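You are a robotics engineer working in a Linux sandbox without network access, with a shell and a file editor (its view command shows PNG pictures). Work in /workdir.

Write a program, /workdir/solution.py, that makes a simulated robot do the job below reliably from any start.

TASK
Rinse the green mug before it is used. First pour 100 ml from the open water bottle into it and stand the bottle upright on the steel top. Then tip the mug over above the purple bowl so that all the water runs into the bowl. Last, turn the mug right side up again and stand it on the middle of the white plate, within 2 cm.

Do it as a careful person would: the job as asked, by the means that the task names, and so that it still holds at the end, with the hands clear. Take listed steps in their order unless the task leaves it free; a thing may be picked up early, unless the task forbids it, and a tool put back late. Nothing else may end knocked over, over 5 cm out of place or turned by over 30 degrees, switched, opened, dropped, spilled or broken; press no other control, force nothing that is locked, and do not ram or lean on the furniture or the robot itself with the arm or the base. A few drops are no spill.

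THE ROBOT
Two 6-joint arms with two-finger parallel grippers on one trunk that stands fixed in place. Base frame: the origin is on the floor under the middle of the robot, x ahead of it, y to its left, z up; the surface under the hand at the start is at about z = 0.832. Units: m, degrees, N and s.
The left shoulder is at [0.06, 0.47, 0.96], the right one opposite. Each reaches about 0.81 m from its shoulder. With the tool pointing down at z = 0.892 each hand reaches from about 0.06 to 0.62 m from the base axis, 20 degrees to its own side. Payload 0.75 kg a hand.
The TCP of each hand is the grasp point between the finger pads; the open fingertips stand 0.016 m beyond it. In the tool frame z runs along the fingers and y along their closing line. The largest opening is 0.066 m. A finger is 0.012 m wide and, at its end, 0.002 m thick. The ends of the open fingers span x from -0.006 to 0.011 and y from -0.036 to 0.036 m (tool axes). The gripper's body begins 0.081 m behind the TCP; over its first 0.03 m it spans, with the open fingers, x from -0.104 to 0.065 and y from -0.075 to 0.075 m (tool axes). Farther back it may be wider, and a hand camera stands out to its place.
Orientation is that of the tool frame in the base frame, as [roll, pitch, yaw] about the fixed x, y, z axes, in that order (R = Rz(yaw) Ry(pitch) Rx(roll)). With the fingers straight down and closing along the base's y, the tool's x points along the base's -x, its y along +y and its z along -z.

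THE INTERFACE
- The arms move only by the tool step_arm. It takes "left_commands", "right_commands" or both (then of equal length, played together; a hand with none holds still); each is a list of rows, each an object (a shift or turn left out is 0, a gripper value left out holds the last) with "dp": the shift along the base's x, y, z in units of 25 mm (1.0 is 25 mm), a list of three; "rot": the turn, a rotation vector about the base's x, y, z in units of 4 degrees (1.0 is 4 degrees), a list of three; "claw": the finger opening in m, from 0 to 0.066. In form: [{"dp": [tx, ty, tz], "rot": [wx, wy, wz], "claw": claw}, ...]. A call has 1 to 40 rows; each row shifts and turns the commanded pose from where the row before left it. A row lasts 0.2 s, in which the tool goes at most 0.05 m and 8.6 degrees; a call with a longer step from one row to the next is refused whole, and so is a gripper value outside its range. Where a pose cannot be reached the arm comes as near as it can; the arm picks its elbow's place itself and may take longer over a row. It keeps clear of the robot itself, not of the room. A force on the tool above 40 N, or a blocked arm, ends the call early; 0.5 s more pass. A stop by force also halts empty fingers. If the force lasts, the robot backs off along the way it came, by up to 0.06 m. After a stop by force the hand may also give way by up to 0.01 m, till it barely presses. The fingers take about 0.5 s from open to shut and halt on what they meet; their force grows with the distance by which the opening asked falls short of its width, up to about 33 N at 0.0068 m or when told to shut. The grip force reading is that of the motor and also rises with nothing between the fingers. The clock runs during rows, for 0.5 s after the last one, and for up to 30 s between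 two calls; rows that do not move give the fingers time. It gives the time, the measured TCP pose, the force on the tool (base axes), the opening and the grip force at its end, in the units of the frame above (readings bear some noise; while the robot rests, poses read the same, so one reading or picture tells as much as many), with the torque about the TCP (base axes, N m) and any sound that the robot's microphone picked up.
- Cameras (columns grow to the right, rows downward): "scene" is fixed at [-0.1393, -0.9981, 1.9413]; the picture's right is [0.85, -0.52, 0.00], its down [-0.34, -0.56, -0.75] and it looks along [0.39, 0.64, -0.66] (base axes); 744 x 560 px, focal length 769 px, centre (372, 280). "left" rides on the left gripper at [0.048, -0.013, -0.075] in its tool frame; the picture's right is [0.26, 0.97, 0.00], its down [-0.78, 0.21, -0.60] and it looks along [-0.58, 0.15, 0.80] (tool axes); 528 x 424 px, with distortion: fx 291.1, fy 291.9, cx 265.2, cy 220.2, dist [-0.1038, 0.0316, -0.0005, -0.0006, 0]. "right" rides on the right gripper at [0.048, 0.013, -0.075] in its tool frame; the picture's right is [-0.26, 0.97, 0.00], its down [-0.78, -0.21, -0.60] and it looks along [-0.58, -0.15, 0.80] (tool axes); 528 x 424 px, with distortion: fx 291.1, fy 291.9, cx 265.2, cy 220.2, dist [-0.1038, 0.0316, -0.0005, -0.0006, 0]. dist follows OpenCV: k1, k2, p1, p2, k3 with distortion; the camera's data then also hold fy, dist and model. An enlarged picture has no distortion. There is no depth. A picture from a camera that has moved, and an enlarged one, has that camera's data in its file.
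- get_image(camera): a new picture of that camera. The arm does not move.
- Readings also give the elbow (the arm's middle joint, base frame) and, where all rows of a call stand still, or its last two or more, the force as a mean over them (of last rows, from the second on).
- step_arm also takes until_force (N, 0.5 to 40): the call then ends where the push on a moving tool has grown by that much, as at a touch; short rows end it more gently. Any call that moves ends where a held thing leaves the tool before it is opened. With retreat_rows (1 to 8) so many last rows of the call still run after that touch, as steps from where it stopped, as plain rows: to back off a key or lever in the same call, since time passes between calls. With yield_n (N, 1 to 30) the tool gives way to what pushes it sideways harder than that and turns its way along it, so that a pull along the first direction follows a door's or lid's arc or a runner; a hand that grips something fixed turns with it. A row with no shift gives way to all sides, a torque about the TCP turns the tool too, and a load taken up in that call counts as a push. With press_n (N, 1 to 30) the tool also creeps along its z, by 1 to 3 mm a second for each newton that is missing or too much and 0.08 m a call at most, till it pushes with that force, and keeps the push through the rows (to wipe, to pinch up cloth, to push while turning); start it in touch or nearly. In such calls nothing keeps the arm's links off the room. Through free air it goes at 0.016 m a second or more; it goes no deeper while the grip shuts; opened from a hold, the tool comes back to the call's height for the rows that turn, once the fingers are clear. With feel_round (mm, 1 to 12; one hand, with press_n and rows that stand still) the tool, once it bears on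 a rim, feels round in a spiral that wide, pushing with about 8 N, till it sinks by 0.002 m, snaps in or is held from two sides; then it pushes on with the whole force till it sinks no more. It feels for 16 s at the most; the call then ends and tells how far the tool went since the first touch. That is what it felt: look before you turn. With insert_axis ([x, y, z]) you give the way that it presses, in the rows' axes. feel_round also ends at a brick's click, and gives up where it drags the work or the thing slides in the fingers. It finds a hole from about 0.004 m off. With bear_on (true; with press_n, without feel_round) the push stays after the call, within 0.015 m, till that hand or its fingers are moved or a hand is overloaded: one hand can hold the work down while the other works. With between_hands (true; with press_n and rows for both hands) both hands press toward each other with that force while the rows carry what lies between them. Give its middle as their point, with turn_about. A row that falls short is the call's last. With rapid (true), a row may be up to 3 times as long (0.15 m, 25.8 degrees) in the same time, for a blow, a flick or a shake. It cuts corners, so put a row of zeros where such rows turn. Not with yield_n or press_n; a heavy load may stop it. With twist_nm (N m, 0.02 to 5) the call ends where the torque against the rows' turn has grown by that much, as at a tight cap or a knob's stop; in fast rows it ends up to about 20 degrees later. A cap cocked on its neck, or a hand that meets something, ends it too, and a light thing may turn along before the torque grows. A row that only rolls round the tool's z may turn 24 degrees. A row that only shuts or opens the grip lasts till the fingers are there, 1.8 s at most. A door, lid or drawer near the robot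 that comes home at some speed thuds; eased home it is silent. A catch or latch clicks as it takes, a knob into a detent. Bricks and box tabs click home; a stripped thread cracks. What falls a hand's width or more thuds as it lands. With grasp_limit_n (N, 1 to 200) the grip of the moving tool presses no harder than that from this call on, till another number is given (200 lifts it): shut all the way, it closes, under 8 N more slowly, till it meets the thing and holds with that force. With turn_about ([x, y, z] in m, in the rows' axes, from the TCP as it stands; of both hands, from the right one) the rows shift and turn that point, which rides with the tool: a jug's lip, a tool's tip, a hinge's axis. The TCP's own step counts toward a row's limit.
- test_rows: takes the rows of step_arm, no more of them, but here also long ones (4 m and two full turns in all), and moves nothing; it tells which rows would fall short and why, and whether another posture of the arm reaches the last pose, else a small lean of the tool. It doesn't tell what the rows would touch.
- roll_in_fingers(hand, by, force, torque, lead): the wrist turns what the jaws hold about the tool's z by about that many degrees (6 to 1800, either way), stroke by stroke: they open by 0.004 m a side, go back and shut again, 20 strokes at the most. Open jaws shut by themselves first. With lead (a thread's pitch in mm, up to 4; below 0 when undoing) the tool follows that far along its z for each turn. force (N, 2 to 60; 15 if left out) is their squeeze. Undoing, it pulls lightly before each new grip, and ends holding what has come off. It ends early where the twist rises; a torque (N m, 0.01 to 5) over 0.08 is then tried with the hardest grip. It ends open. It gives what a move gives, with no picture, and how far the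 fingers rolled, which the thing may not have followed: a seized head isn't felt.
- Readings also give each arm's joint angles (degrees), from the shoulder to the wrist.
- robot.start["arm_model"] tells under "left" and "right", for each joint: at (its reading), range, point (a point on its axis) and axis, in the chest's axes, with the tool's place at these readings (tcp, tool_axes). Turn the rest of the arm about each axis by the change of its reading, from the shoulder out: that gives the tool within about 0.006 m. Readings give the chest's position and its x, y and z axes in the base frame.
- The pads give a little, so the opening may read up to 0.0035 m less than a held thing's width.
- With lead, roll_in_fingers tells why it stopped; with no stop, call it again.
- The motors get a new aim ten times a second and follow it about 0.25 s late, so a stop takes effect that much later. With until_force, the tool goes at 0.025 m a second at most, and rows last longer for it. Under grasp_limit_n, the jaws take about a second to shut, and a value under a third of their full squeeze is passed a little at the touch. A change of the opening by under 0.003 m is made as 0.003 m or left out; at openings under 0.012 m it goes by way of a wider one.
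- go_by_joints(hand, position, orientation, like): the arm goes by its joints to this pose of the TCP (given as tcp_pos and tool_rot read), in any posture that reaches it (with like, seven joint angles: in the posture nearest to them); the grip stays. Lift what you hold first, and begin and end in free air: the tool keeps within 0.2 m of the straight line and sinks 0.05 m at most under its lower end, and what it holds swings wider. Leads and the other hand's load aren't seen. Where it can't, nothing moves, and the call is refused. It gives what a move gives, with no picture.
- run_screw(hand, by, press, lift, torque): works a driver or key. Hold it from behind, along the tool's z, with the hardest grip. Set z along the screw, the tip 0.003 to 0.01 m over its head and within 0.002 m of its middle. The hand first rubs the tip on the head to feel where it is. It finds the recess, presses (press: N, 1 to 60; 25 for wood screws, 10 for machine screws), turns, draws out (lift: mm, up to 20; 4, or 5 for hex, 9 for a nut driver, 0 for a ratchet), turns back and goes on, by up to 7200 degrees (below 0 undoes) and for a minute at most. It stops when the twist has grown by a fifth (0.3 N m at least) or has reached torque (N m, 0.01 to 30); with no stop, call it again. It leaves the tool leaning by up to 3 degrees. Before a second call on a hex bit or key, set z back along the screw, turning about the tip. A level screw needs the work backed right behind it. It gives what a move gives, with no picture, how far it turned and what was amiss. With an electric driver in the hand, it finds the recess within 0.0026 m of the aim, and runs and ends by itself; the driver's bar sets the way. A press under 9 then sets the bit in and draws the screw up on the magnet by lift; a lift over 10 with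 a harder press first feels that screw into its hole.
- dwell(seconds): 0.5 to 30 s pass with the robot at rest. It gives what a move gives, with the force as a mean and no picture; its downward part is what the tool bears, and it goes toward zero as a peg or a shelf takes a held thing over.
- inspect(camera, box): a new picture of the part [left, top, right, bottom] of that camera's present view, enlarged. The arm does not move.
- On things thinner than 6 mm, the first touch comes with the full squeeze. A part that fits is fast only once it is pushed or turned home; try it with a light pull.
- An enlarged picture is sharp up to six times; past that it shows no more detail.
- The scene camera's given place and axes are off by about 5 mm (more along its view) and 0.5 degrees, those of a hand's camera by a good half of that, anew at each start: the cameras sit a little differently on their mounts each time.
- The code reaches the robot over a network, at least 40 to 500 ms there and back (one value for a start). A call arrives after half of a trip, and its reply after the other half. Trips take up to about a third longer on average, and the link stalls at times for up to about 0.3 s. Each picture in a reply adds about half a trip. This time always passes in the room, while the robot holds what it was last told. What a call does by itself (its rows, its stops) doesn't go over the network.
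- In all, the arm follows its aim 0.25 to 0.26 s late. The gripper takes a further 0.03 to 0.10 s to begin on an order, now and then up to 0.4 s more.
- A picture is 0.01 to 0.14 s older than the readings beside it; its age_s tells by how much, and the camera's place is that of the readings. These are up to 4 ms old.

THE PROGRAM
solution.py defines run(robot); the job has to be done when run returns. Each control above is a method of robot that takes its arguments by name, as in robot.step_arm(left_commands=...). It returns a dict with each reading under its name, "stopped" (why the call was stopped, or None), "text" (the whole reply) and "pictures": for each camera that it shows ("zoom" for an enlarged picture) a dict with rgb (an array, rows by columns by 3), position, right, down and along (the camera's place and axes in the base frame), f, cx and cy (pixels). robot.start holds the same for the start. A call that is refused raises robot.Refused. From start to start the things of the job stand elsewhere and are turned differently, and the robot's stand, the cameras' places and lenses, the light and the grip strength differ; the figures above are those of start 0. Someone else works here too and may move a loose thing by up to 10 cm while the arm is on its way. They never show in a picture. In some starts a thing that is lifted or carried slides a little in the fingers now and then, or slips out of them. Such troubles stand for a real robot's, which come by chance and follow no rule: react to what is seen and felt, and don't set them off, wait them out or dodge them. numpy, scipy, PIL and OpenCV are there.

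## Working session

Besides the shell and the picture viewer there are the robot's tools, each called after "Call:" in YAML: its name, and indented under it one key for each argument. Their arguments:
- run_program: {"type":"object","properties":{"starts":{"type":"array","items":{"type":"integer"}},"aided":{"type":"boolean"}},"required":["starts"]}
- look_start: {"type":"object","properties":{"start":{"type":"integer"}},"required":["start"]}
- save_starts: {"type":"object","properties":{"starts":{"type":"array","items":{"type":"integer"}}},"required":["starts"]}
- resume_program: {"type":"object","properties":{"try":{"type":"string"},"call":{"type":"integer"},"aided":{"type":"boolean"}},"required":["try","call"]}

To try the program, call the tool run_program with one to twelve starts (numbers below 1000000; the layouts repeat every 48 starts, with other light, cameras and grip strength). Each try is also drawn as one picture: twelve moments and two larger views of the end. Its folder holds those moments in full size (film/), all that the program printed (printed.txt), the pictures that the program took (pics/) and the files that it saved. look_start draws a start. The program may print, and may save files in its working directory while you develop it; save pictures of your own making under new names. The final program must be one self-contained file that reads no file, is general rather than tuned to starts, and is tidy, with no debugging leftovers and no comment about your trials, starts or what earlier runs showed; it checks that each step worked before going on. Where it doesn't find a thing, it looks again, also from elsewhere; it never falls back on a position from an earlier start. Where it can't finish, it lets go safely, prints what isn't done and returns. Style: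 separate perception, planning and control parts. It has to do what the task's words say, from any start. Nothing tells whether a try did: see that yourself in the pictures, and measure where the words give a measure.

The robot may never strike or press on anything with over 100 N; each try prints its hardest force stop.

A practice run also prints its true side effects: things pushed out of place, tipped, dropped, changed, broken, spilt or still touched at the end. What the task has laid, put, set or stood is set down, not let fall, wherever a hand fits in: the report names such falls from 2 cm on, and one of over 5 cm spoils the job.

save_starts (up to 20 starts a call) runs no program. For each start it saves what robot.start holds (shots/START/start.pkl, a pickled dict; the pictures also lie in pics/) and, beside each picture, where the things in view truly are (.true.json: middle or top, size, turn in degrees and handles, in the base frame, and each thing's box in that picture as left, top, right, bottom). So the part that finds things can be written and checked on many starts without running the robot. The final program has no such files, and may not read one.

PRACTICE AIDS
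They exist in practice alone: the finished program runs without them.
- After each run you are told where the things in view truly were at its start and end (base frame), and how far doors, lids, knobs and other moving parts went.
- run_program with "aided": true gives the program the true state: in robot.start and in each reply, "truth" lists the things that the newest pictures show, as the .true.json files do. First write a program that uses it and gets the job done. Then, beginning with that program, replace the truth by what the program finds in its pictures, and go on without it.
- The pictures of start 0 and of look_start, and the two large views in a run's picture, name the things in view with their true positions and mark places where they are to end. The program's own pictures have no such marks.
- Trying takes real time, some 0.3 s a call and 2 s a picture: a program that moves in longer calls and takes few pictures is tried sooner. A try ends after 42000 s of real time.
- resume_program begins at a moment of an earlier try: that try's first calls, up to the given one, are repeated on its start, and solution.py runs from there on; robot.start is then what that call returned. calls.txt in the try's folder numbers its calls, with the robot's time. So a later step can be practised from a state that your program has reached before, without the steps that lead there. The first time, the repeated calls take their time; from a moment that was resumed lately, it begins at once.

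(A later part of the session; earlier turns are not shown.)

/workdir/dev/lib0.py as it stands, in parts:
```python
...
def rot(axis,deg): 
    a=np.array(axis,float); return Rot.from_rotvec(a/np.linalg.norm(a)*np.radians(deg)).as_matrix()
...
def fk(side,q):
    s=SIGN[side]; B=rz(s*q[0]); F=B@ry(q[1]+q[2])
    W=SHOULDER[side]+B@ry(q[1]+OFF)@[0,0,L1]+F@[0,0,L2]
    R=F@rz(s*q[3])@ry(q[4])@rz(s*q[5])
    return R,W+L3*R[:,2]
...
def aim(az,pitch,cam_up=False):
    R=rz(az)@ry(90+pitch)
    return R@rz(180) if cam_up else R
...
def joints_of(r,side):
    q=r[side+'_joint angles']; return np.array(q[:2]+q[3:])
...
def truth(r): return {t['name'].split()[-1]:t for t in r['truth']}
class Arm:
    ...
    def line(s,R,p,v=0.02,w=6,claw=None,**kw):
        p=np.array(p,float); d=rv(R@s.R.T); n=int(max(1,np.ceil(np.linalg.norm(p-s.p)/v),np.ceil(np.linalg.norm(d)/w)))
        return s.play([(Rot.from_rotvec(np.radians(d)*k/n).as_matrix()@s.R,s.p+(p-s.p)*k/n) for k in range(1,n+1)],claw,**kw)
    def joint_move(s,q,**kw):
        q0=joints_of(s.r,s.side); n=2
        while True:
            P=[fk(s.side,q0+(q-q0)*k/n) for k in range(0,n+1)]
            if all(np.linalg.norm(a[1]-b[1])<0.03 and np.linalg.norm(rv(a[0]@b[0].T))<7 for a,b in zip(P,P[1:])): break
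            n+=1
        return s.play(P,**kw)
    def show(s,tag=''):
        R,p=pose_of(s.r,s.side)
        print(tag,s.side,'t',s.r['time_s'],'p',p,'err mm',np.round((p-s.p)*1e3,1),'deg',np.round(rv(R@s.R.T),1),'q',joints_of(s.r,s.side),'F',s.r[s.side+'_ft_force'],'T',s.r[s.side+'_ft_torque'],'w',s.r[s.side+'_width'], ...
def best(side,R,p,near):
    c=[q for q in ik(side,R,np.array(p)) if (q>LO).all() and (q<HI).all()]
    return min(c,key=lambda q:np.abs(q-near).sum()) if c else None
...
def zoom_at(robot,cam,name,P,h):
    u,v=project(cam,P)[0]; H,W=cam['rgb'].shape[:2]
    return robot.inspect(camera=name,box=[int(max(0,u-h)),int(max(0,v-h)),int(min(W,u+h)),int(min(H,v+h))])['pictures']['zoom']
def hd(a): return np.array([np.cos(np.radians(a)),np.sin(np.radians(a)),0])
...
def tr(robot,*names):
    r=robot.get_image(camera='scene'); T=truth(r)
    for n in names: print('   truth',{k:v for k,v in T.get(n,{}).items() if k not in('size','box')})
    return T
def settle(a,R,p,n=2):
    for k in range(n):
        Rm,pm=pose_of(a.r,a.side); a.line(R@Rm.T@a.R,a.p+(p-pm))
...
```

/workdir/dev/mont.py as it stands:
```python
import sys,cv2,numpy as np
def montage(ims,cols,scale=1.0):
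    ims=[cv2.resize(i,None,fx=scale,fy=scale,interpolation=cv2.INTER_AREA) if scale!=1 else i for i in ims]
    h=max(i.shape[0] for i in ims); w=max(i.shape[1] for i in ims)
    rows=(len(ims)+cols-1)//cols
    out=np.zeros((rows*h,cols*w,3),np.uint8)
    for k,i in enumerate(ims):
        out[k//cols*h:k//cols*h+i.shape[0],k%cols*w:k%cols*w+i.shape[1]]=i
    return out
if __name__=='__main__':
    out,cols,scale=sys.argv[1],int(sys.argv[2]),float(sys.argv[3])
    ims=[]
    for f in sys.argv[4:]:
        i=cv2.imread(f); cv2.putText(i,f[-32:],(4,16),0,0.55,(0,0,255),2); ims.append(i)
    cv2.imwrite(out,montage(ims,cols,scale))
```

Call:
resume_program:
  try: "007_start7"
  call: 15
  aided: true

```text
start 7: the program ran to its end; ended at 92 s after 73 calls; force stops 0; side effects: water tipped; spilled 8 ml or g; water is still touched; mug is still touched; something was spilt; picture: runs/009_start7/film.png
truly, at the start (base frame, m): sparkling water bottle middle [0.439, -0.342, 0.938], turned 85.0 degrees; mug middle [0.449, 0.295, 0.879], turned -90.0 degrees; steel draining top top [0.54, -0.01, 0.832], turned -90.0 degrees; purple mixing bowl middle [0.723, 0.259, 0.879], turned 9.0 degrees; dinner plate middle [0.468, -0.03, 0.844], turned -90.0 degrees; lid middle [0.48, -0.25, 0.838], turned -90.0 degrees
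truly, at the end (base frame, m): sparkling water bottle middle [0.446, -0.025, 1.007], turned 74.0 degrees; mug middle [0.346, 0.041, 0.949], turned -100.0 degrees; steel draining top top [0.54, -0.01, 0.832], turned -90.0 degrees; purple mixing bowl middle [0.723, 0.259, 0.879], turned 9.0 degrees; dinner plate middle [0.468, -0.03, 0.844], turned -90.0 degrees
truly, parts that move: tap spout turns from 0 (shut) to -50 (open) degrees: 0 at the start, 0 to 0 on the way, 0 at the end
59, -0.037, 0.989], 'yaw': 65.0, 'tilt': 72, 'foot_top_z': [0.915, 1.063]}
80 right t 60.0 p [ 0.4383 -0.0155  0.9989] err mm [ -1.8   0.2 -41.9] deg [-3.   3.4 -0.1] q [ 47.8  22.5 109.4 -11.6 -38.  -70.4] F [0.4, -0.3, -13.6] T [-0.01, 0.12, 0.03] w 0.0572 6.8
   truth {'name': 'sparkling water bottle', 'centre': [0.46, -0.037, 0.991], 'yaw': 62.0, 'tilt': 77, 'foot_top_z': [0.924, 1.059]}
82 right t 64.2 p [ 0.4389 -0.0159  1.0018] err mm [ -1.3  -0.1 -40.1] deg [-2.7  3.6 -0.1] q [ 47.7  22.2 109.3 -11.7 -37.8 -71.9] F [0.7, 1.1, -14.6] T [0.51, -0.02, -0.05] w 0.0572 7.0
   truth {'name': 'sparkling water bottle', 'centre': [0.46, -0.037, 0.995], 'yaw': 61.0, 'tilt': 78, 'foot_top_z': [0.93, 1.059]}
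84 right t 68.5 p [ 0.439  -0.016   1.0016] err mm [ -1.2  -0.2 -41.4] deg [-3.   3.3 -0.1] q [ 47.7  22.2 109.3 -11.7 -37.6 -74.2] F [-1.5, -1.6, -15.4] T [0.45, -0.09, 0.06] w 0.0572 6.7
   truth {'name': 'sparkling water bottle', 'centre': [0.461, -0.037, 0.995], 'yaw': 60.0, 'tilt': 81, 'foot_top_z': [0.934, 1.056]}
86 right t 72.7 p [ 0.439  -0.0163  1.0037] err mm [ -1.1  -0.6 -41.5] deg [-3.   3.5 -0.2] q [ 47.7  21.8 109.2 -11.7 -37.1 -76.1] F [-0.5, -1.9, -13.5] T [0.39, -0.17, 0.07] w 0.0572 6.8
   truth {'name': 'sparkling water bottle', 'centre': [0.461, -0.038, 0.998], 'yaw': 59.0, 'tilt': 82, 'foot_top_z': [0.94, 1.055]}
88 right t 76.6 p [ 0.4384 -0.016   1.0063] err mm [ -1.5  -0.4 -42.3] deg [-2.9  3.5  0.2] q [ 47.7  21.5 109.1 -12.6 -36.9 -77.3] F [-1.5, -1.2, -15.6] T [0.49, -0.06, 0.01] w 0.0572 7.1
   truth {'name': 'sparkling water bottle', 'centre': [0.46, -0.037, 1.001], 'yaw': 59.0, 'tilt': 84, 'foot_top_z': [0.946, 1.055]}
90 right t 80.7 p [ 0.439  -0.0159  1.009 ] err mm [ -0.6  -0.5 -43. ] deg [-3.   3.3  0.1] q [ 47.7  21.3 109.  -12.5 -36.6 -79.5] F [-0.1, -1.4, -14.5] T [0.25, -0.09, 0.1] w 0.0572 6.5
   truth {'name': 'sparkling water bottle', 'centre': [0.461, -0.037, 1.004], 'yaw': 57.0, 'tilt': 87, 'foot_top_z': [0.954, 1.055]}
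92 right t 85.1 p [ 0.4393 -0.0165  1.0159] err mm [  0.   -1.4 -39.5] deg [-2.8  3.1 -0.1] q [ 47.7  20.5 108.8 -12.4 -35.8 -81.5] F [0.7, -1.6, -13.4] T [0.23, -0.16, 0.15] w 0.0572 7.1
   truth {'name': 'sparkling water bottle', 'centre': [0.461, -0.038, 1.011], 'yaw': 56.0, 'tilt': 89, 'foot_top_z': [0.965, 1.058]}
 right t 91.7 p [ 0.4273 -0.0062  1.0217] err mm [-0.1  0.6 -6. ] deg [-0.8  0.5 -0.1] q [ 50.   21.1 109.2  -7.5 -39.5 -44.4] F [3.5, 2.5, 5.9] T [-0.38, 0.28, 0.02] w 0.0569 6.3
```

```bash
cd /workdir; P=runs/009_start7/pics; cut -c1-190 runs/009_start7/printed.txt | head -18; ls $P | grep png | tr '\n' ' '
```

```text
 right t 22.8 p [ 0.3896 -0.4286  1.1204] err mm [0.6 0.  0.4] deg [-0.5 -0.3 -0.3] q [-29.8 -11.1 129.9 -90.1 -89.3  60.7] F [3.1, 1.0, 5.7] T [-0.1, -0.03, -0.43] w 0.0659 0.1
 right t 27.9 p [ 0.4413 -0.3413  0.9985] err mm [-1.6  0.3 -5.3] deg [ 0.1  1.1 -0. ] q [ -8.9  10.2 134.7 -72.4 -77.9  33.1] F [-5.2, -1.5, 0.0] T [0.28, -0.09, 0.34] w 0.0659 0.1
down right t 31.1 p [ 0.4428 -0.3405  0.9485] err mm [-0.1  1.1 -0.3] deg [-0.2  0.2  0.3] q [ -8.7  20.4 134.8 -70.5 -81.4  22.3] F [2.8, 0.5, 6.3] T [-0.41, 0.22, -0.08] w 0.0659 0.0
   truth {'name': 'sparkling water bottle', 'centre': [0.452, -0.352, 0.941], 'yaw': 84.0, 'tilt': 9, 'foot_top_z': [0.829, 1.053]}
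shut right t 32.3 p [ 0.4432 -0.3408  0.9479] err mm [ 0.3  0.8 -0.9] deg [-0.1  0.3 -0. ] q [ -8.7  20.6 134.9 -70.2 -81.5  22.2] F [3.0, 2.2, 5.1] T [-0.1, 0.09, -0.13] w 0.0612 8.2
 right t 33.9 p [ 0.4423 -0.3406  0.9475] err mm [-0.6  1.  -1.3] deg [-0.1  0.4  0.3] q [ -8.7  20.6 134.9 -70.4 -81.5  22.3] F [0.6, 1.7, 5.3] T [0.11, -0.01, -0.12] w 0.0605 5.9
lift right t 37.0 p [ 0.4429 -0.3415  1.0493] err mm [  0.    0.1 -19.5] deg [0.3 3.  0.2] q [ -9.    1.6 131.4 -76.4 -74.1  48.1] F [-0.6, -1.3, -15.4] T [0.36, -0.18, 0.2] w 0.0569 6.8
   truth {'name': 'sparkling water bottle', 'centre': [0.452, -0.355, 1.036], 'yaw': 85.0, 'tilt': 5, 'foot_top_z': [0.926, 1.146]}
 right t 41.2 p [ 0.481  -0.0493  1.0098] err mm [ -3.3  -2.6 -16.1] deg [-1.5  1.3  0.1] q [ 39.9  23.2 107.5 -23.4 -41.1  17.6] F [-11.8, -11.5, 0.9] T [-0.16, 0.02, 0.06] w 0.0569 6.3
 right t 43.4 p [ 0.4203 -0.001   0.9954] err mm [  1.5  -0.2 -30.5] deg [-2.   2.4 -0.3] q [ 51.3  23.4 109.9  -5.3 -40.3 -35.4] F [9.8, 10.2, -9.8] T [0.33, -0.12, 0.1] w 0.0569 6.1
   truth {'name': 'sparkling water bottle', 'centre': [0.437, -0.019, 0.979], 'yaw': 77.0, 'tilt': 37, 'foot_top_z': [0.868, 1.09]}
   truth {'name': 'mug', 'centre': [0.346, 0.042, 0.949], 'yaw': -100.0, 'tilt': 10, 'foot_top_z': [0.889, 1.008], 'handles': [[0.336, -0.009, 0.965]]}
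60 right t 46.4 p [ 0.4321 -0.0116  0.9918] err mm [ -1.8  -0.2 -39.3] deg [-2.6  3.4 -0.2] q [ 49.   23.4 109.9  -9.2 -39.6 -52. ] F [1.6, 2.8, -14.3] T [0.55, -0.05, -0.06] w 0.0572 6.8
   truth {'name': 'sparkling water bottle', 'centre': [0.452, -0.032, 0.979], 'yaw': 71.0, 'tilt': 57, 'foot_top_z': [0.883, 1.074]}
70 right t 51.4 p [ 0.4364 -0.015   0.9944] err mm [ -1.8  -0.6 -41.2] deg [-2.8  3.6  0.2] q [ 48.   23.  109.7 -11.6 -38.7 -60.2] F [0.2, 1.7, -13.9] T [0.31, 0.0, 0.01] w 0.0572 7.1
   truth {'name': 'sparkling water bottle', 'centre': [0.458, -0.036, 0.984], 'yaw': 67.0, 'tilt': 67, 'foot_top_z': [0.902, 1.067]}
018_left.png 021_scene.png 028_right.png 031_scene.png 036_scene.png 040_scene.png 041_left.png 043_zoom.png 046_scene.png 047_zoom.png 049_zoom.png 051_scene.png 052_zoom.png 054_zoom.png 056_scene.png 057_zoom.png 059_zoom.png 061_scene.png 062_zoom.png 064_zoom.png 066_scene.png 067_zoom.png 069_zoom.png 071_scene.png 072_zoom.png 074_zoom.png 076_scene.png 077_zoom.png 079_zoom.png 081_scene.png 082_zoom.png 084_zoom.png 086_scene.png 087_zoom.png 089_zoom.png 091_scene.png 092_zoom.png 093_scene.png 094_zoom.png 095_right.png 097_zoom.png 
```

```bash
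cd /workdir; P=runs/009_start7/pics; python3 dev/mont.py dev/m1.png 4 0.8 $P/057_zoom.png $P/067_zoom.png $P/072_zoom.png $P/074_zoom.png $P/077_zoom.png $P/082_zoom.png $P/084_zoom.png $P/087_zoom.png $P/089_zoom.png $P/092_zoom.png $P/097_zoom.png $P/095_right.png
```

```text
(no output)
```

View /workdir/dev/m1.png

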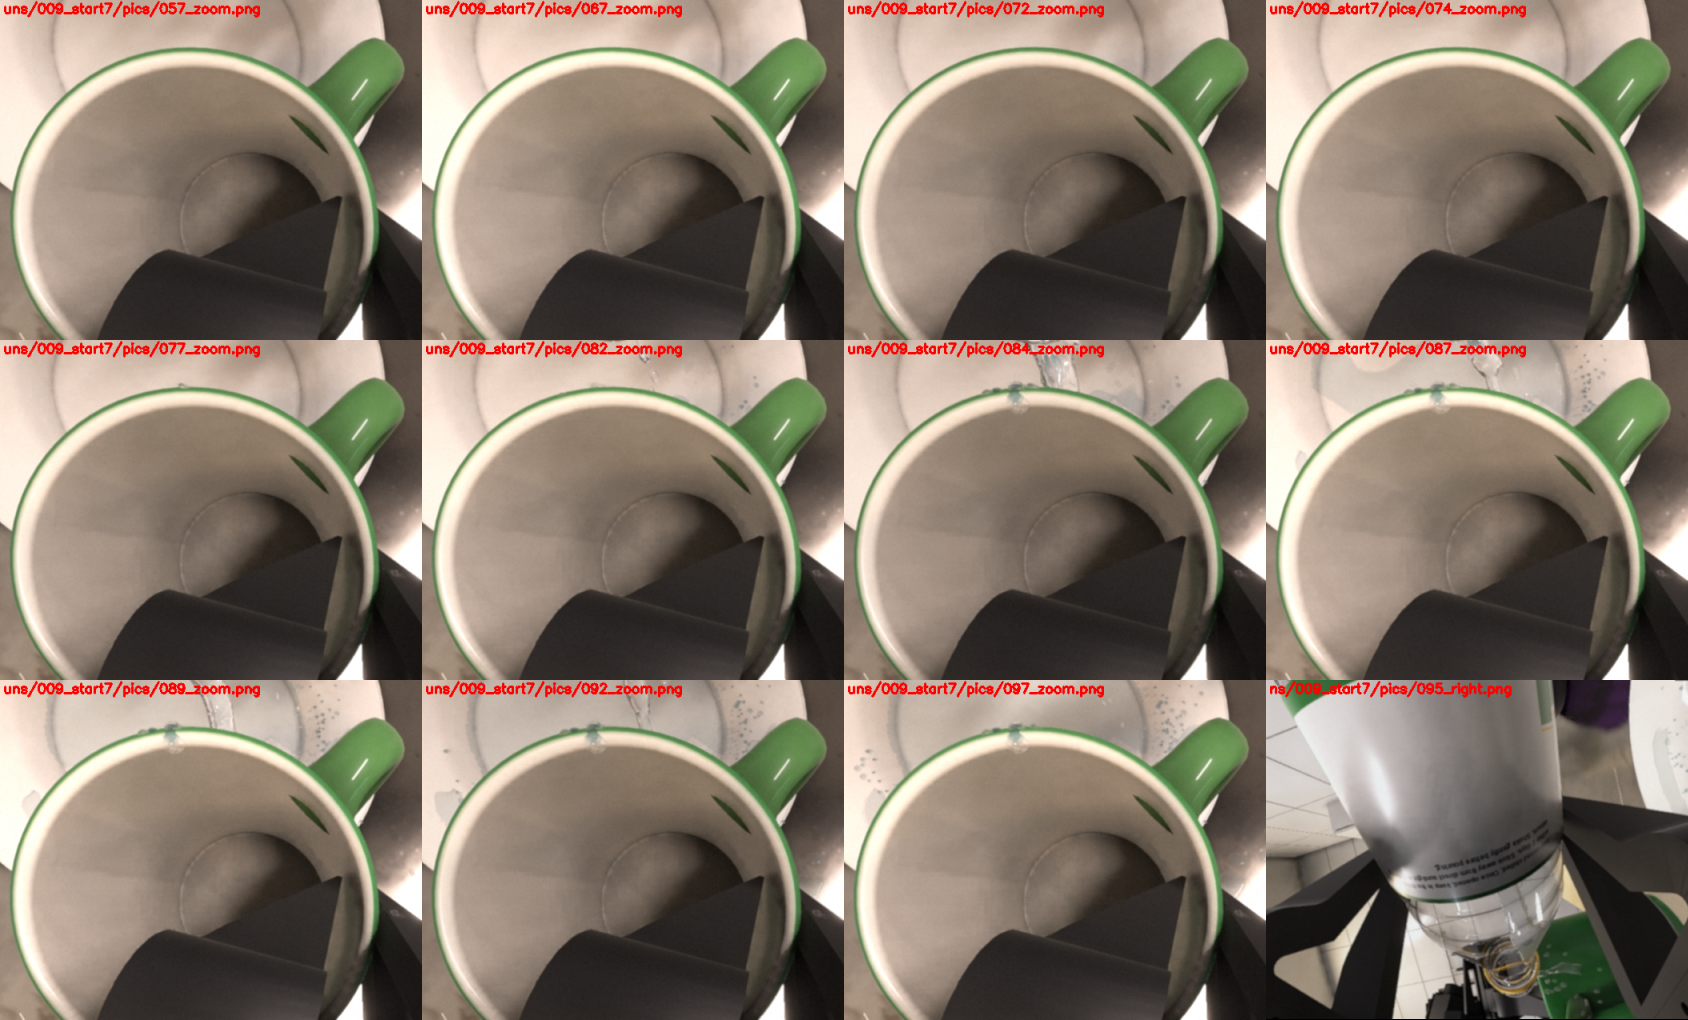

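```bash
cd /workdir; sed -n 14,36p runs/009_start7/calls.txt | tr '\n' ';'; cat > dev/e3.py <<'E'
def run(robot):
    robot.start=robot.dwell(seconds=0.5)
    Rr=Arm(robot,'right'); Ll=Arm(robot,'left'); Rr.show()
    H=55; U=H+90; lip=np.array([0.352,0.046,1.03])+0.024*hd(U)-0.008*up
    def pose(t,extra=0):
        R=rot(hd(H),-t)@aim(H,0); loc=np.array([-0.097,0.012,0])
        return R,lip+up*(extra+0.035*max(0,(85-t))/30)-R@loc
    Rr.line(Rr.R,Rr.p+0.03*up)
    Rr.line(*pose(60)); settle(Rr,*pose(60)); Rr.show(); tr(robot,'bottle'); robot.get_image(camera='left')
    box=[0,20,330,285]; last=pose(60)
    for t in [70,76,79,82,84,86,88,90,92]:
        n=pose(t); Rr.line(n[0]@last[0].T@Rr.R,Rr.p+n[1]-last[1],w=2); last=n; Rr.show(str(t)); robot.inspect(camera='left',box=box); robot.dwell(seconds=2); T=tr(robot,'bottle'); robot.inspect(camera='left',box=box)
    for k in range(3): robot.dwell(seconds=3); robot.inspect(camera='left',box=box)
    sc=robot.get_image(camera='scene')['pictures']['scene']; zoom_at(robot,sc,'scene',lip,60); robot.get_image(camera='right')
    n=pose(50); Rr.line(n[0]@last[0].T@Rr.R,Rr.p+n[1]-last[1],w=4); robot.inspect(camera='left',box=box); Rr.show()
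    robot.dwell(seconds=3); robot.inspect(camera='left',box=box)
E
cat dev/lib0.py dev/e3.py > solution.py
```

```text
14 16.5 s get_image;15 16.7 s get_image;16 17.9 s dwell;17 18.0 s get_image;18 22.8 s go_by_joints;19 24.8 s step_arm;20 26.2 s step_arm;21 27.1 s step_arm;22 27.9 s step_arm;23 28.0 s get_image;24 31.1 s step_arm;25 31.2 s get_image;26 32.3 s step_arm;27 33.9 s dwell;28 37.0 s step_arm;29 37.1 s get_image;30 41.2 s step_arm;31 43.4 s step_arm;32 43.5 s get_image;33 43.7 s get_image;34 46.4 s step_arm;35 46.5 s inspect;36 49.2 s dwell;
```

Call:
resume_program:
  try: "009_start7"
  call: 31
  aided: true

```text
start 7: the program ran to its end; ended at 107 s after 65 calls; force stops 0; side effects: water tipped; water is still touched; mug is still touched; picture: runs/010_start7/film.png
truly, at the start (base frame, m): sparkling water bottle middle [0.439, -0.342, 0.938], turned 85.0 degrees; mug middle [0.449, 0.295, 0.879], turned -90.0 degrees; steel draining top top [0.54, -0.01, 0.832], turned -90.0 degrees; purple mixing bowl middle [0.723, 0.259, 0.879], turned 9.0 degrees; dinner plate middle [0.468, -0.03, 0.844], turned -90.0 degrees; lid middle [0.48, -0.25, 0.838], turned -90.0 degrees
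truly, at the end (base frame, m): sparkling water bottle middle [0.421, -0.008, 0.997], turned 73.0 degrees; mug middle [0.347, 0.04, 0.947], turned -100.0 degrees; steel draining top top [0.54, -0.01, 0.832], turned -90.0 degrees; purple mixing bowl middle [0.723, 0.259, 0.879], turned 9.0 degrees; dinner plate middle [0.468, -0.03, 0.844], turned -90.0 degrees; lid middle [0.48, -0.25, 0.838], turned -90.0 degrees
truly, parts that move: tap spout turns from 0 (shut) to -50 (open) degrees: 0 at the start, 0 to 0 on the way, 0 at the end

   truth {'name': 'sparkling water bottle', 'centre': [0.432, -0.016, 1.0], 'yaw': 64.0, 'tilt': 73, 'foot_top_z': [0.928, 1.072]}
79 right t 59.9 p [0.4105 0.004  1.0088] err mm [-2.5  0.2  8.6] deg [0.  0.5 2.1] q [ 52.5  22.2 110.2  -4.5 -41.3 -75.3] F [-3.4, -1.1, -5.7] T [0.53, 0.0, -0.06] w 0.0572 6.8
   truth {'name': 'sparkling water bottle', 'centre': [0.432, -0.017, 1.0], 'yaw': 63.0, 'tilt': 76, 'foot_top_z': [0.933, 1.068]}
82 right t 64.1 p [0.4105 0.004  1.0074] err mm [-2.7  0.3  5.6] deg [-0.6  0.5  2.2] q [ 52.5  22.2 110.2  -4.6 -40.9 -78.5] F [-2.3, -1.8, -6.7] T [0.55, -0.02, -0.05] w 0.0572 7.4
   truth {'name': 'sparkling water bottle', 'centre': [0.432, -0.017, 1.0], 'yaw': 61.0, 'tilt': 80, 'foot_top_z': [0.938, 1.062]}
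84 right t 68.2 p [0.4106 0.004  1.0072] err mm [-2.6  0.3  4.3] deg [-0.5  0.7  2.2] q [ 52.5  22.2 110.2  -4.6 -40.9 -80.4] F [-1.7, -1.5, -6.0] T [0.27, 0.09, -0.09] w 0.0572 7.0
   truth {'name': 'sparkling water bottle', 'centre': [0.433, -0.017, 1.0], 'yaw': 60.0, 'tilt': 82, 'foot_top_z': [0.941, 1.059]}
86 right t 72.7 p [0.4108 0.0037 1.006 ] err mm [-2.3 -0.1  0.9] deg [-0.7  1.3  2.1] q [ 52.5  22.2 110.2  -4.6 -40.5 -82. ] F [3.2, 2.8, -8.8] T [0.54, 0.05, 0.05] w 0.0569 6.1
   truth {'name': 'sparkling water bottle', 'centre': [0.433, -0.017, 0.999], 'yaw': 60.0, 'tilt': 83, 'foot_top_z': [0.942, 1.057]}
88 right t 76.6 p [0.4109 0.0033 1.0072] err mm [-2.  -0.6 -1.3] deg [-0.6  1.8  2.4] q [ 52.3  21.9 110.2  -5.3 -40.  -82.9] F [-1.4, -1.4, -9.4] T [0.22, 0.31, 0.02] w 0.0572 6.2
   truth {'name': 'sparkling water bottle', 'centre': [0.433, -0.018, 1.001], 'yaw': 59.0, 'tilt': 84, 'foot_top_z': [0.946, 1.056]}
90 right t 80.8 p [0.4109 0.0032 1.0097] err mm [-1.7 -0.9 -2.2] deg [-0.7  1.6  2.1] q [ 52.4  21.6 110.2  -4.7 -39.8 -85.6] F [0.5, -0.8, -10.1] T [0.29, 0.14, 0.06] w 0.0569 6.1
   truth {'name': 'sparkling water bottle', 'centre': [0.433, -0.018, 1.004], 'yaw': 58.0, 'tilt': 86, 'foot_top_z': [0.952, 1.055]}
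92 right t 85.0 p [0.4112 0.0037 1.0122] err mm [-1.  -0.7 -3.1] deg [-1.1  1.7  2.3] q [ 52.4  21.2 109.9  -5.1 -38.8 -87.4] F [-0.9, -1.2, -12.0] T [0.4, -0.07, 0.13] w 0.0572 6.4
   truth {'name': 'sparkling water bottle', 'centre': [0.433, -0.017, 1.007], 'yaw': 57.0, 'tilt': 88, 'foot_top_z': [0.96, 1.055]}
 right t 103.0 p [0.402  0.0104 1.0123] err mm [ 1.6 -2.3 24.7] deg [ 1.3 -1.6  0.3] q [ 54.7  22.4 110.3   0.5 -43.1 -51. ] F [3.7, 0.7, 4.5] T [-0.34, 0.26, 0.23] w 0.0569 6.7
```

```bash
cd /workdir; P=runs/010_start7/pics; ls $P | grep -E 'zoom.png|left.png|right.png' | tr '\n' ' '; python3 dev/mont.py dev/m1.png 5 0.68 $(ls $P/*zoom.png | sed -n '4p;6p;7p;8p;9p;10p;11p;12p;13p;14p;15p;16p;17p;18p;19p;21p;23p;24p') $(ls $P/*left.png | tail -1) $(ls $P/*right.png | tail -1)
```

```text
048_left.png 050_zoom.png 053_zoom.png 055_zoom.png 058_zoom.png 060_zoom.png 063_zoom.png 065_zoom.png 068_zoom.png 070_zoom.png 073_zoom.png 075_zoom.png 078_zoom.png 080_zoom.png 083_zoom.png 085_zoom.png 088_zoom.png 090_zoom.png 093_zoom.png 095_zoom.png 098_zoom.png 100_zoom.png 102_zoom.png 103_right.png 105_zoom.png 108_zoom.png 
```

View /workdir/dev/m1.png

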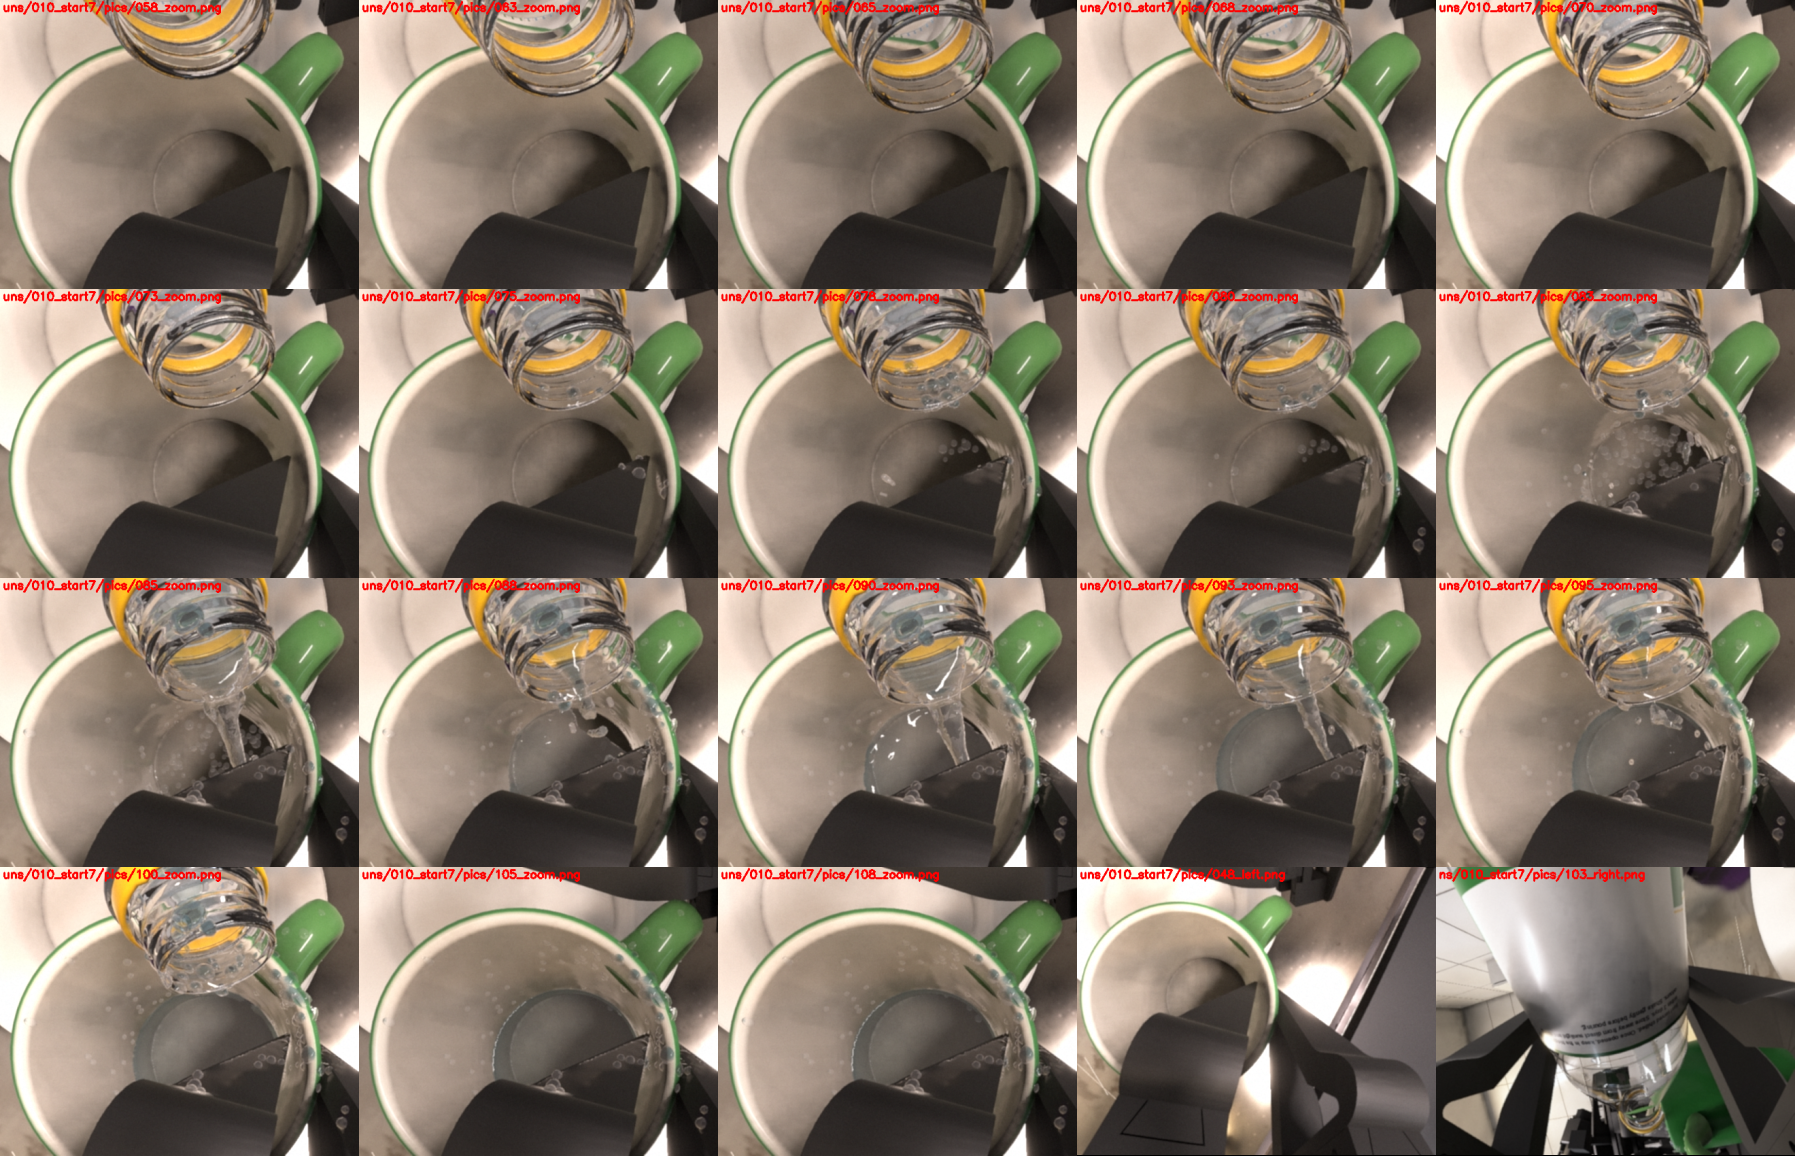

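```bash
cd /workdir; cat >> dev/lib0.py <<'E'
CAM={'left':np.array([0.048,-0.013,-0.075]),'right':np.array([0.048,0.013,-0.075])}
def view_pose(side,target,az,el,dist,cam_up=True,off=25):
    R=aim(az,el-off if cam_up else el+off,cam_up)
    c=np.array(target)-dist*(np.cos(np.radians(el))*hd(az)-np.sin(np.radians(el))*up)
    return R,c-R@CAM[side]
E
cat > dev/e4.py <<'E'
def run(robot):
    T=truth(robot.start); Ll=Arm(robot,'left'); m=np.array(T['mug']['centre']); log=[]
    def go(R,p):
        q=best('left',R,p,joints_of(Ll.r,'left')); print(q); Ll.joint_move(q); Ll.show()
    def shot(P,h):
        c=robot.get_image(camera='left')['pictures']['left']; zoom_at(robot,c,'left',P,h)
    R=aim(0,90); go(R,np.array([m[0],m[1]-0.015,1.15])-R@CAM['left']+[0,0,0.0]) if 0 else None
    go(*view_pose('left',m,-10,88,0.26,False,20)); shot(m-[0,0.015,0],100)
    go(*view_pose('left',m,-10,60,0.22,False,25)); shot(m,100)
    R,p=view_pose('left',m,0,25,0.24,False,35); go(R,p+0.05*up); go(R,p); shot(m-[0,0.015,0],90)
    R,p=view_pose('left',m,0,3,0.22,False,45); go(R,p); shot(m-[0,0.015,0],95)
    Ll.line(R,p+0.15*up)
    rng=np.random.default_rng(0)
    for base in ([0.35,0.3,1.05],[0.55,0.1,1.0]):
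        R=aim(-40,40); go(R,np.array(base)); q0=best('left',R,np.array(base),joints_of(Ll.r,'left'))
        for s in (3,1,1,-1,-1,-1,-1,-1,-1,-3,1,1,1,1,1,1):
            q0=q0+s*np.array([1,-0.7,-0.7,1,1,1])*0.7; Ll.line(*fk('left',q0)); print(s,np.round(joints_of(Ll.r,'left')-q0,1),Ll.r['left_ft_force'])
    Ll.line(Ll.R,Ll.p+0.05*up); Ll.show(); Ll.line(Ll.R,Ll.p-0.06*up,v=0.005,until_force=3); Ll.show(); print(Ll.r['text'][:200])
    Ll.line(Ll.R,Ll.p); Ll.show()
    for w in (0.066,0.04,0.012,0.0):
        Ll.line(Ll.R,Ll.p,claw=w); Ll.show(); robot.get_image(camera='left')
E
cat dev/lib0.py dev/e4.py > solution.py
```

```text
(no output)
```

Call:
run_program:
  starts: [7]
  aided: true

```text
start 7: the program ran to its end; ended at 54 s after 59 calls; force stops 0; side effects: none; picture: runs/011_start7/film.png
truly, at the start (base frame, m): sparkling water bottle middle [0.439, -0.342, 0.938], turned 85.0 degrees; mug middle [0.449, 0.295, 0.879], turned -90.0 degrees; steel draining top top [0.54, -0.01, 0.832], turned -90.0 degrees; purple mixing bowl middle [0.723, 0.259, 0.879], turned 9.0 degrees; dinner plate middle [0.468, -0.03, 0.844], turned -90.0 degrees; lid middle [0.48, -0.25, 0.838], turned -90.0 degrees
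truly, at the end (base frame, m): sparkling water bottle middle [0.439, -0.342, 0.938], turned 85.0 degrees; mug middle [0.449, 0.295, 0.879], turned -90.0 degrees; steel draining top top [0.54, -0.01, 0.832], turned -90.0 degrees; purple mixing bowl middle [0.723, 0.259, 0.879], turned 9.0 degrees; dinner plate middle [0.468, -0.03, 0.844], turned -90.0 degrees; lid middle [0.48, -0.25, 0.838], turned -90.0 degrees; blue peeler middle [0.877, -0.148, 0.995], turned -90.0 degrees
q [ 35.7  22.2  85.2   9.8  23.9 -11.7] F [-14.1, 10.9, -1.1] T [0.1, 0.35, -0.04] w 0.0659 0.1
3 [-0.3  0.7  1.6  1.1 -0.4 -1.3] [-4.0, 4.7, -3.7]
1 [-0.3  1.2  1.6  1.4 -0.7 -1.8] [-3.6, 3.0, -7.6]
1 [-0.2  1.7  1.6  1.4 -0.6 -1.6] [-2.1, 0.8, -8.6]
-1 [-0.1  1.2  1.   1.8  0.1 -1.6] [1.3, -1.5, -2.9]
-1 [-0.1  0.7  0.5  2.   0.1 -1.5] [9.5, -7.0, 3.6]
-1 [-0.1  0.2  0.7  1.8 -0.2 -1.7] [7.2, -5.9, 3.9]
-1 [-0.2 -0.3  0.8  2.2 -0.3 -1.8] [4.5, -5.0, 5.5]
-1 [-0.1 -0.6  0.9  2.2 -0.2 -2.1] [1.1, -1.6, 6.1]
-1 [-0.2 -0.5  0.8  2.5 -0.2 -2.5] [-0.4, 0.2, 5.3]
-3 [-0.2 -0.5  0.7  3.1 -0.1 -2.9] [2.2, -2.4, 6.4]
1 [-0.3 -0.1  1.3  2.  -0.5 -2. ] [-9.7, 7.6, -2.2]
1 [-0.3  0.4  1.6  1.7 -0.6 -1.9] [-10.3, 6.4, -4.8]
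1 [-0.5  0.9  1.6  2.3 -0.5 -2.7] [-7.4, 4.3, -6.5]
1 [-0.5  1.4  1.8  2.3 -0.7 -2.3] [1.6, -1.0, -5.4]
1 [-0.3  1.8  1.5  1.6 -0.3 -1.8] [-1.3, 0.8, -9.5]
1 [-0.3  2.   1.6  1.2 -0.6 -1.3] [-0.1, 0.8, -9.7]
 left t 47.9 p [0.5395 0.0867 1.0318] err mm [  0.6   0.5 -32.9] deg [ 1.6  2.3 -0.1] q [37.3 22.6 76.7  7.6 33.2 -6.4] F [1.3, -0.3, -8.8] T [-0.22, -0.15, 0.09] w 0.0659 0.1
STOP stopped in row 3 (left hand): the force on the tool changed by as much as was asked; the commanded pose now lies on the row's line, as far along as the tool got
 left t 49.0 p [0.5397 0.0862 1.0325] err mm [ 0.8 -0.  27.8] deg [ 1.4  2.1 -0.2] q [37.3 22.6 76.6  7.5 33.1 -6.4] F [-1.0, 1.5, -2.2] T [-0.21, -0.22, 0.02] w 0.0659 0.0
time_s: 49.0
left_tcp_pos: [0.5397, 0.0862, 1.0325]
left_tool_rot: [-175.9, 48.0, 142.6]
left_ft_force: [-1.0, 1.5, -2.2]
left_ft_torque: [-0.21, -0.22, 0.02]
left_width: 0.0659
left_grip_force: 0.0
l
 left t 49.9 p [0.5396 0.0863 1.0325] err mm [ 0.7  0.1 27.8] deg [ 1.5  2.2 -0.2] q [37.3 22.6 76.6  7.5 33.1 -6.4] F [-1.8, 0.9, -0.8] T [-0.19, -0.29, 0.04] w 0.0659 0.0
 left t 50.8 p [0.5396 0.0863 1.0325] err mm [ 0.7  0.1 27.8] deg [ 1.5  2.2 -0.2] q [37.3 22.6 76.6  7.5 33.1 -6.4] F [-1.6, 0.8, -1.3] T [-0.2, -0.23, 0.02] w 0.0659 0.0
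 left t 52.0 p [0.5398 0.0865 1.0325] err mm [ 0.9  0.3 27.8] deg [ 1.6  2.1 -0.2] q [37.3 22.6 76.6  7.4 33.1 -6.4] F [2.5, 0.2, 0.1] T [-0.05, 0.1, 0.03] w 0.04 0.1
 left t 53.2 p [0.539  0.0862 1.032 ] err mm [ 0.1 -0.  27.3] deg [ 1.6  2.4 -0.3] q [37.3 22.6 76.6  7.7 33.3 -6.6] F [1.5, -0.8, 1.4] T [0.02, 0.17, -0.03] w 0.0119 0.0
 left t 54.2 p [0.5392 0.0865 1.0319] err mm [ 0.3  0.3 27.2] deg [ 1.7  2.3 -0.4] q [37.3 22.6 76.6  7.5 33.3 -6.6] F [-1.6, 1.6, -2.2] T [-0.23, -0.18, 0.02] w 0.0 25.9
```

```bash
cd /workdir; P=runs/011_start7/pics; cut -c1-170 runs/011_start7/printed.txt | sed -n '1,29p'; python3 dev/mont.py dev/m1.png 4 0.85 $P/*zoom.png $(ls $P/*left.png | tail -4)
```

```text
[ 20.6402  29.9678  49.9116   3.6976 117.7813  11.8558]
 left t 2.4 p [0.4589 0.3073 1.0524] err mm [-5.6  1.8 -0.3] deg [0.  0.1 0.5] q [ 20.6  28.4  52.6   3.9 116.7  12.2] F [-23.7, 8.8, -10.2] T [0.07, -0.09, 0.04] w 0.065
[ 25.0902  -0.1694 102.1358  -1.3581  73.2097  15.4278]
 left t 4.6 p [0.3968 0.3194 0.9903] err mm [ 0.3  1.9 -8.7] deg [ 0.2  1.6 -0.1] q [ 24.5   1.2 102.1  -0.8  73.5  14.5] F [15.8, -6.4, 1.8] T [0.08, 0.28, -0.01] w 0.06
[ 47.0686 -23.1234 131.9879 -27.2961  52.9666  60.2171]
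 left t 6.8 p [0.31   0.3096 0.9869] err mm [-0.6  1.6 -2.6] deg [ 0.5  1.  -0.1] q [ 46.5 -22.7 131.7 -26.3  53.5  58.8] F [10.2, -8.9, 2.4] T [0.11, 0.23, 0.1] w 0.0659
[ 47.0686 -18.4264 138.6741 -32.413   43.0761  67.8327]
 left t 8.0 p [0.3085 0.3103 0.9467] err mm [-2.1  2.3  7.2] deg [-0.7 -0.5  0.2] q [ 47.  -20.2 138.7 -31.7  43.9  67. ] F [0.6, 0.1, 7.1] T [0.12, 0.2, 0.17] w 0.0659 0
[ 53.1229  -4.8078 150.78   -81.178   32.7969 124.2686]
 left t 10.3 p [0.3154 0.3093 0.8734] err mm [0.2 1.3 6.5] deg [-0.6 -0.7 -0.1] q [ 53.   -6.4 151.1 -80.8  32.9 123.4] F [0.8, -1.9, 6.2] T [0.16, -0.08, 0.26] w 0.0659 
[ 22.5244 -31.3602 134.6564  26.694   30.8031 -34.7992]
 left t 15.6 p [0.3474 0.3012 1.0404] err mm [-2.6  1.2 -9.6] deg [ 0.4  2.2 -0.6] q [ 21.6 -30.5 135.   28.4  32.4 -36.7] F [1.0, -2.3, -6.4] T [0.19, 0.29, -0.17] w 0.0
3 [-1.   0.6  0.8  1.8  0.6 -2.2] [2.9, -1.8, -9.5]
1 [-0.9  0.4  0.8  1.1  0.7 -1.7] [2.4, -1.5, -9.4]
1 [-0.8  0.5  0.6  1.   1.  -1.1] [3.4, -1.1, -9.5]
-1 [-0.5  0.1  0.   1.3  1.5 -1.2] [3.3, -1.6, -0.1]
-1 [-0.7 -0.4 -0.3  1.9  1.5 -1.9] [2.9, -0.6, 6.6]
-1 [-0.8 -0.8 -0.4  2.2  1.6 -2.3] [-0.6, 0.1, 7.9]
-1 [-0.2 -0.6 -0.4  1.6  1.3 -1.4] [-0.8, 1.1, 6.2]
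-1 [-0.2 -0.8 -0.1  1.7  0.7 -1.3] [-1.0, 0.4, 6.8]
-1 [-0.4 -0.7 -0.1  1.8  0.9 -1.8] [-1.2, 0.0, 8.4]
-3 [-0.3 -1.  -0.3  1.8  1.5 -1.5] [0.1, 1.1, 7.0]
1 [-0.8 -0.4  0.2  1.6  0.8 -2.2] [2.7, 0.8, 0.9]
1 [-0.8  0.1  0.7  2.4  0.6 -2.8] [0.2, -3.0, -4.4]
1 [-0.6  0.6  0.7  1.4  0.9 -1.6] [-0.4, -1.8, -8.4]
1 [-0.7  0.7  0.7  1.4  0.6 -1.6] [3.5, -1.6, -9.9]
1 [-0.8  0.7  0.7  1.4  0.7 -1.5] [3.5, -1.1, -9.5]
1 [-0.7  0.7  0.6  1.2  0.7 -1.3] [2.9, -1.0, -9.3]
[36.0808 23.181  83.0321  7.3874 24.0302 -9.2749]
```

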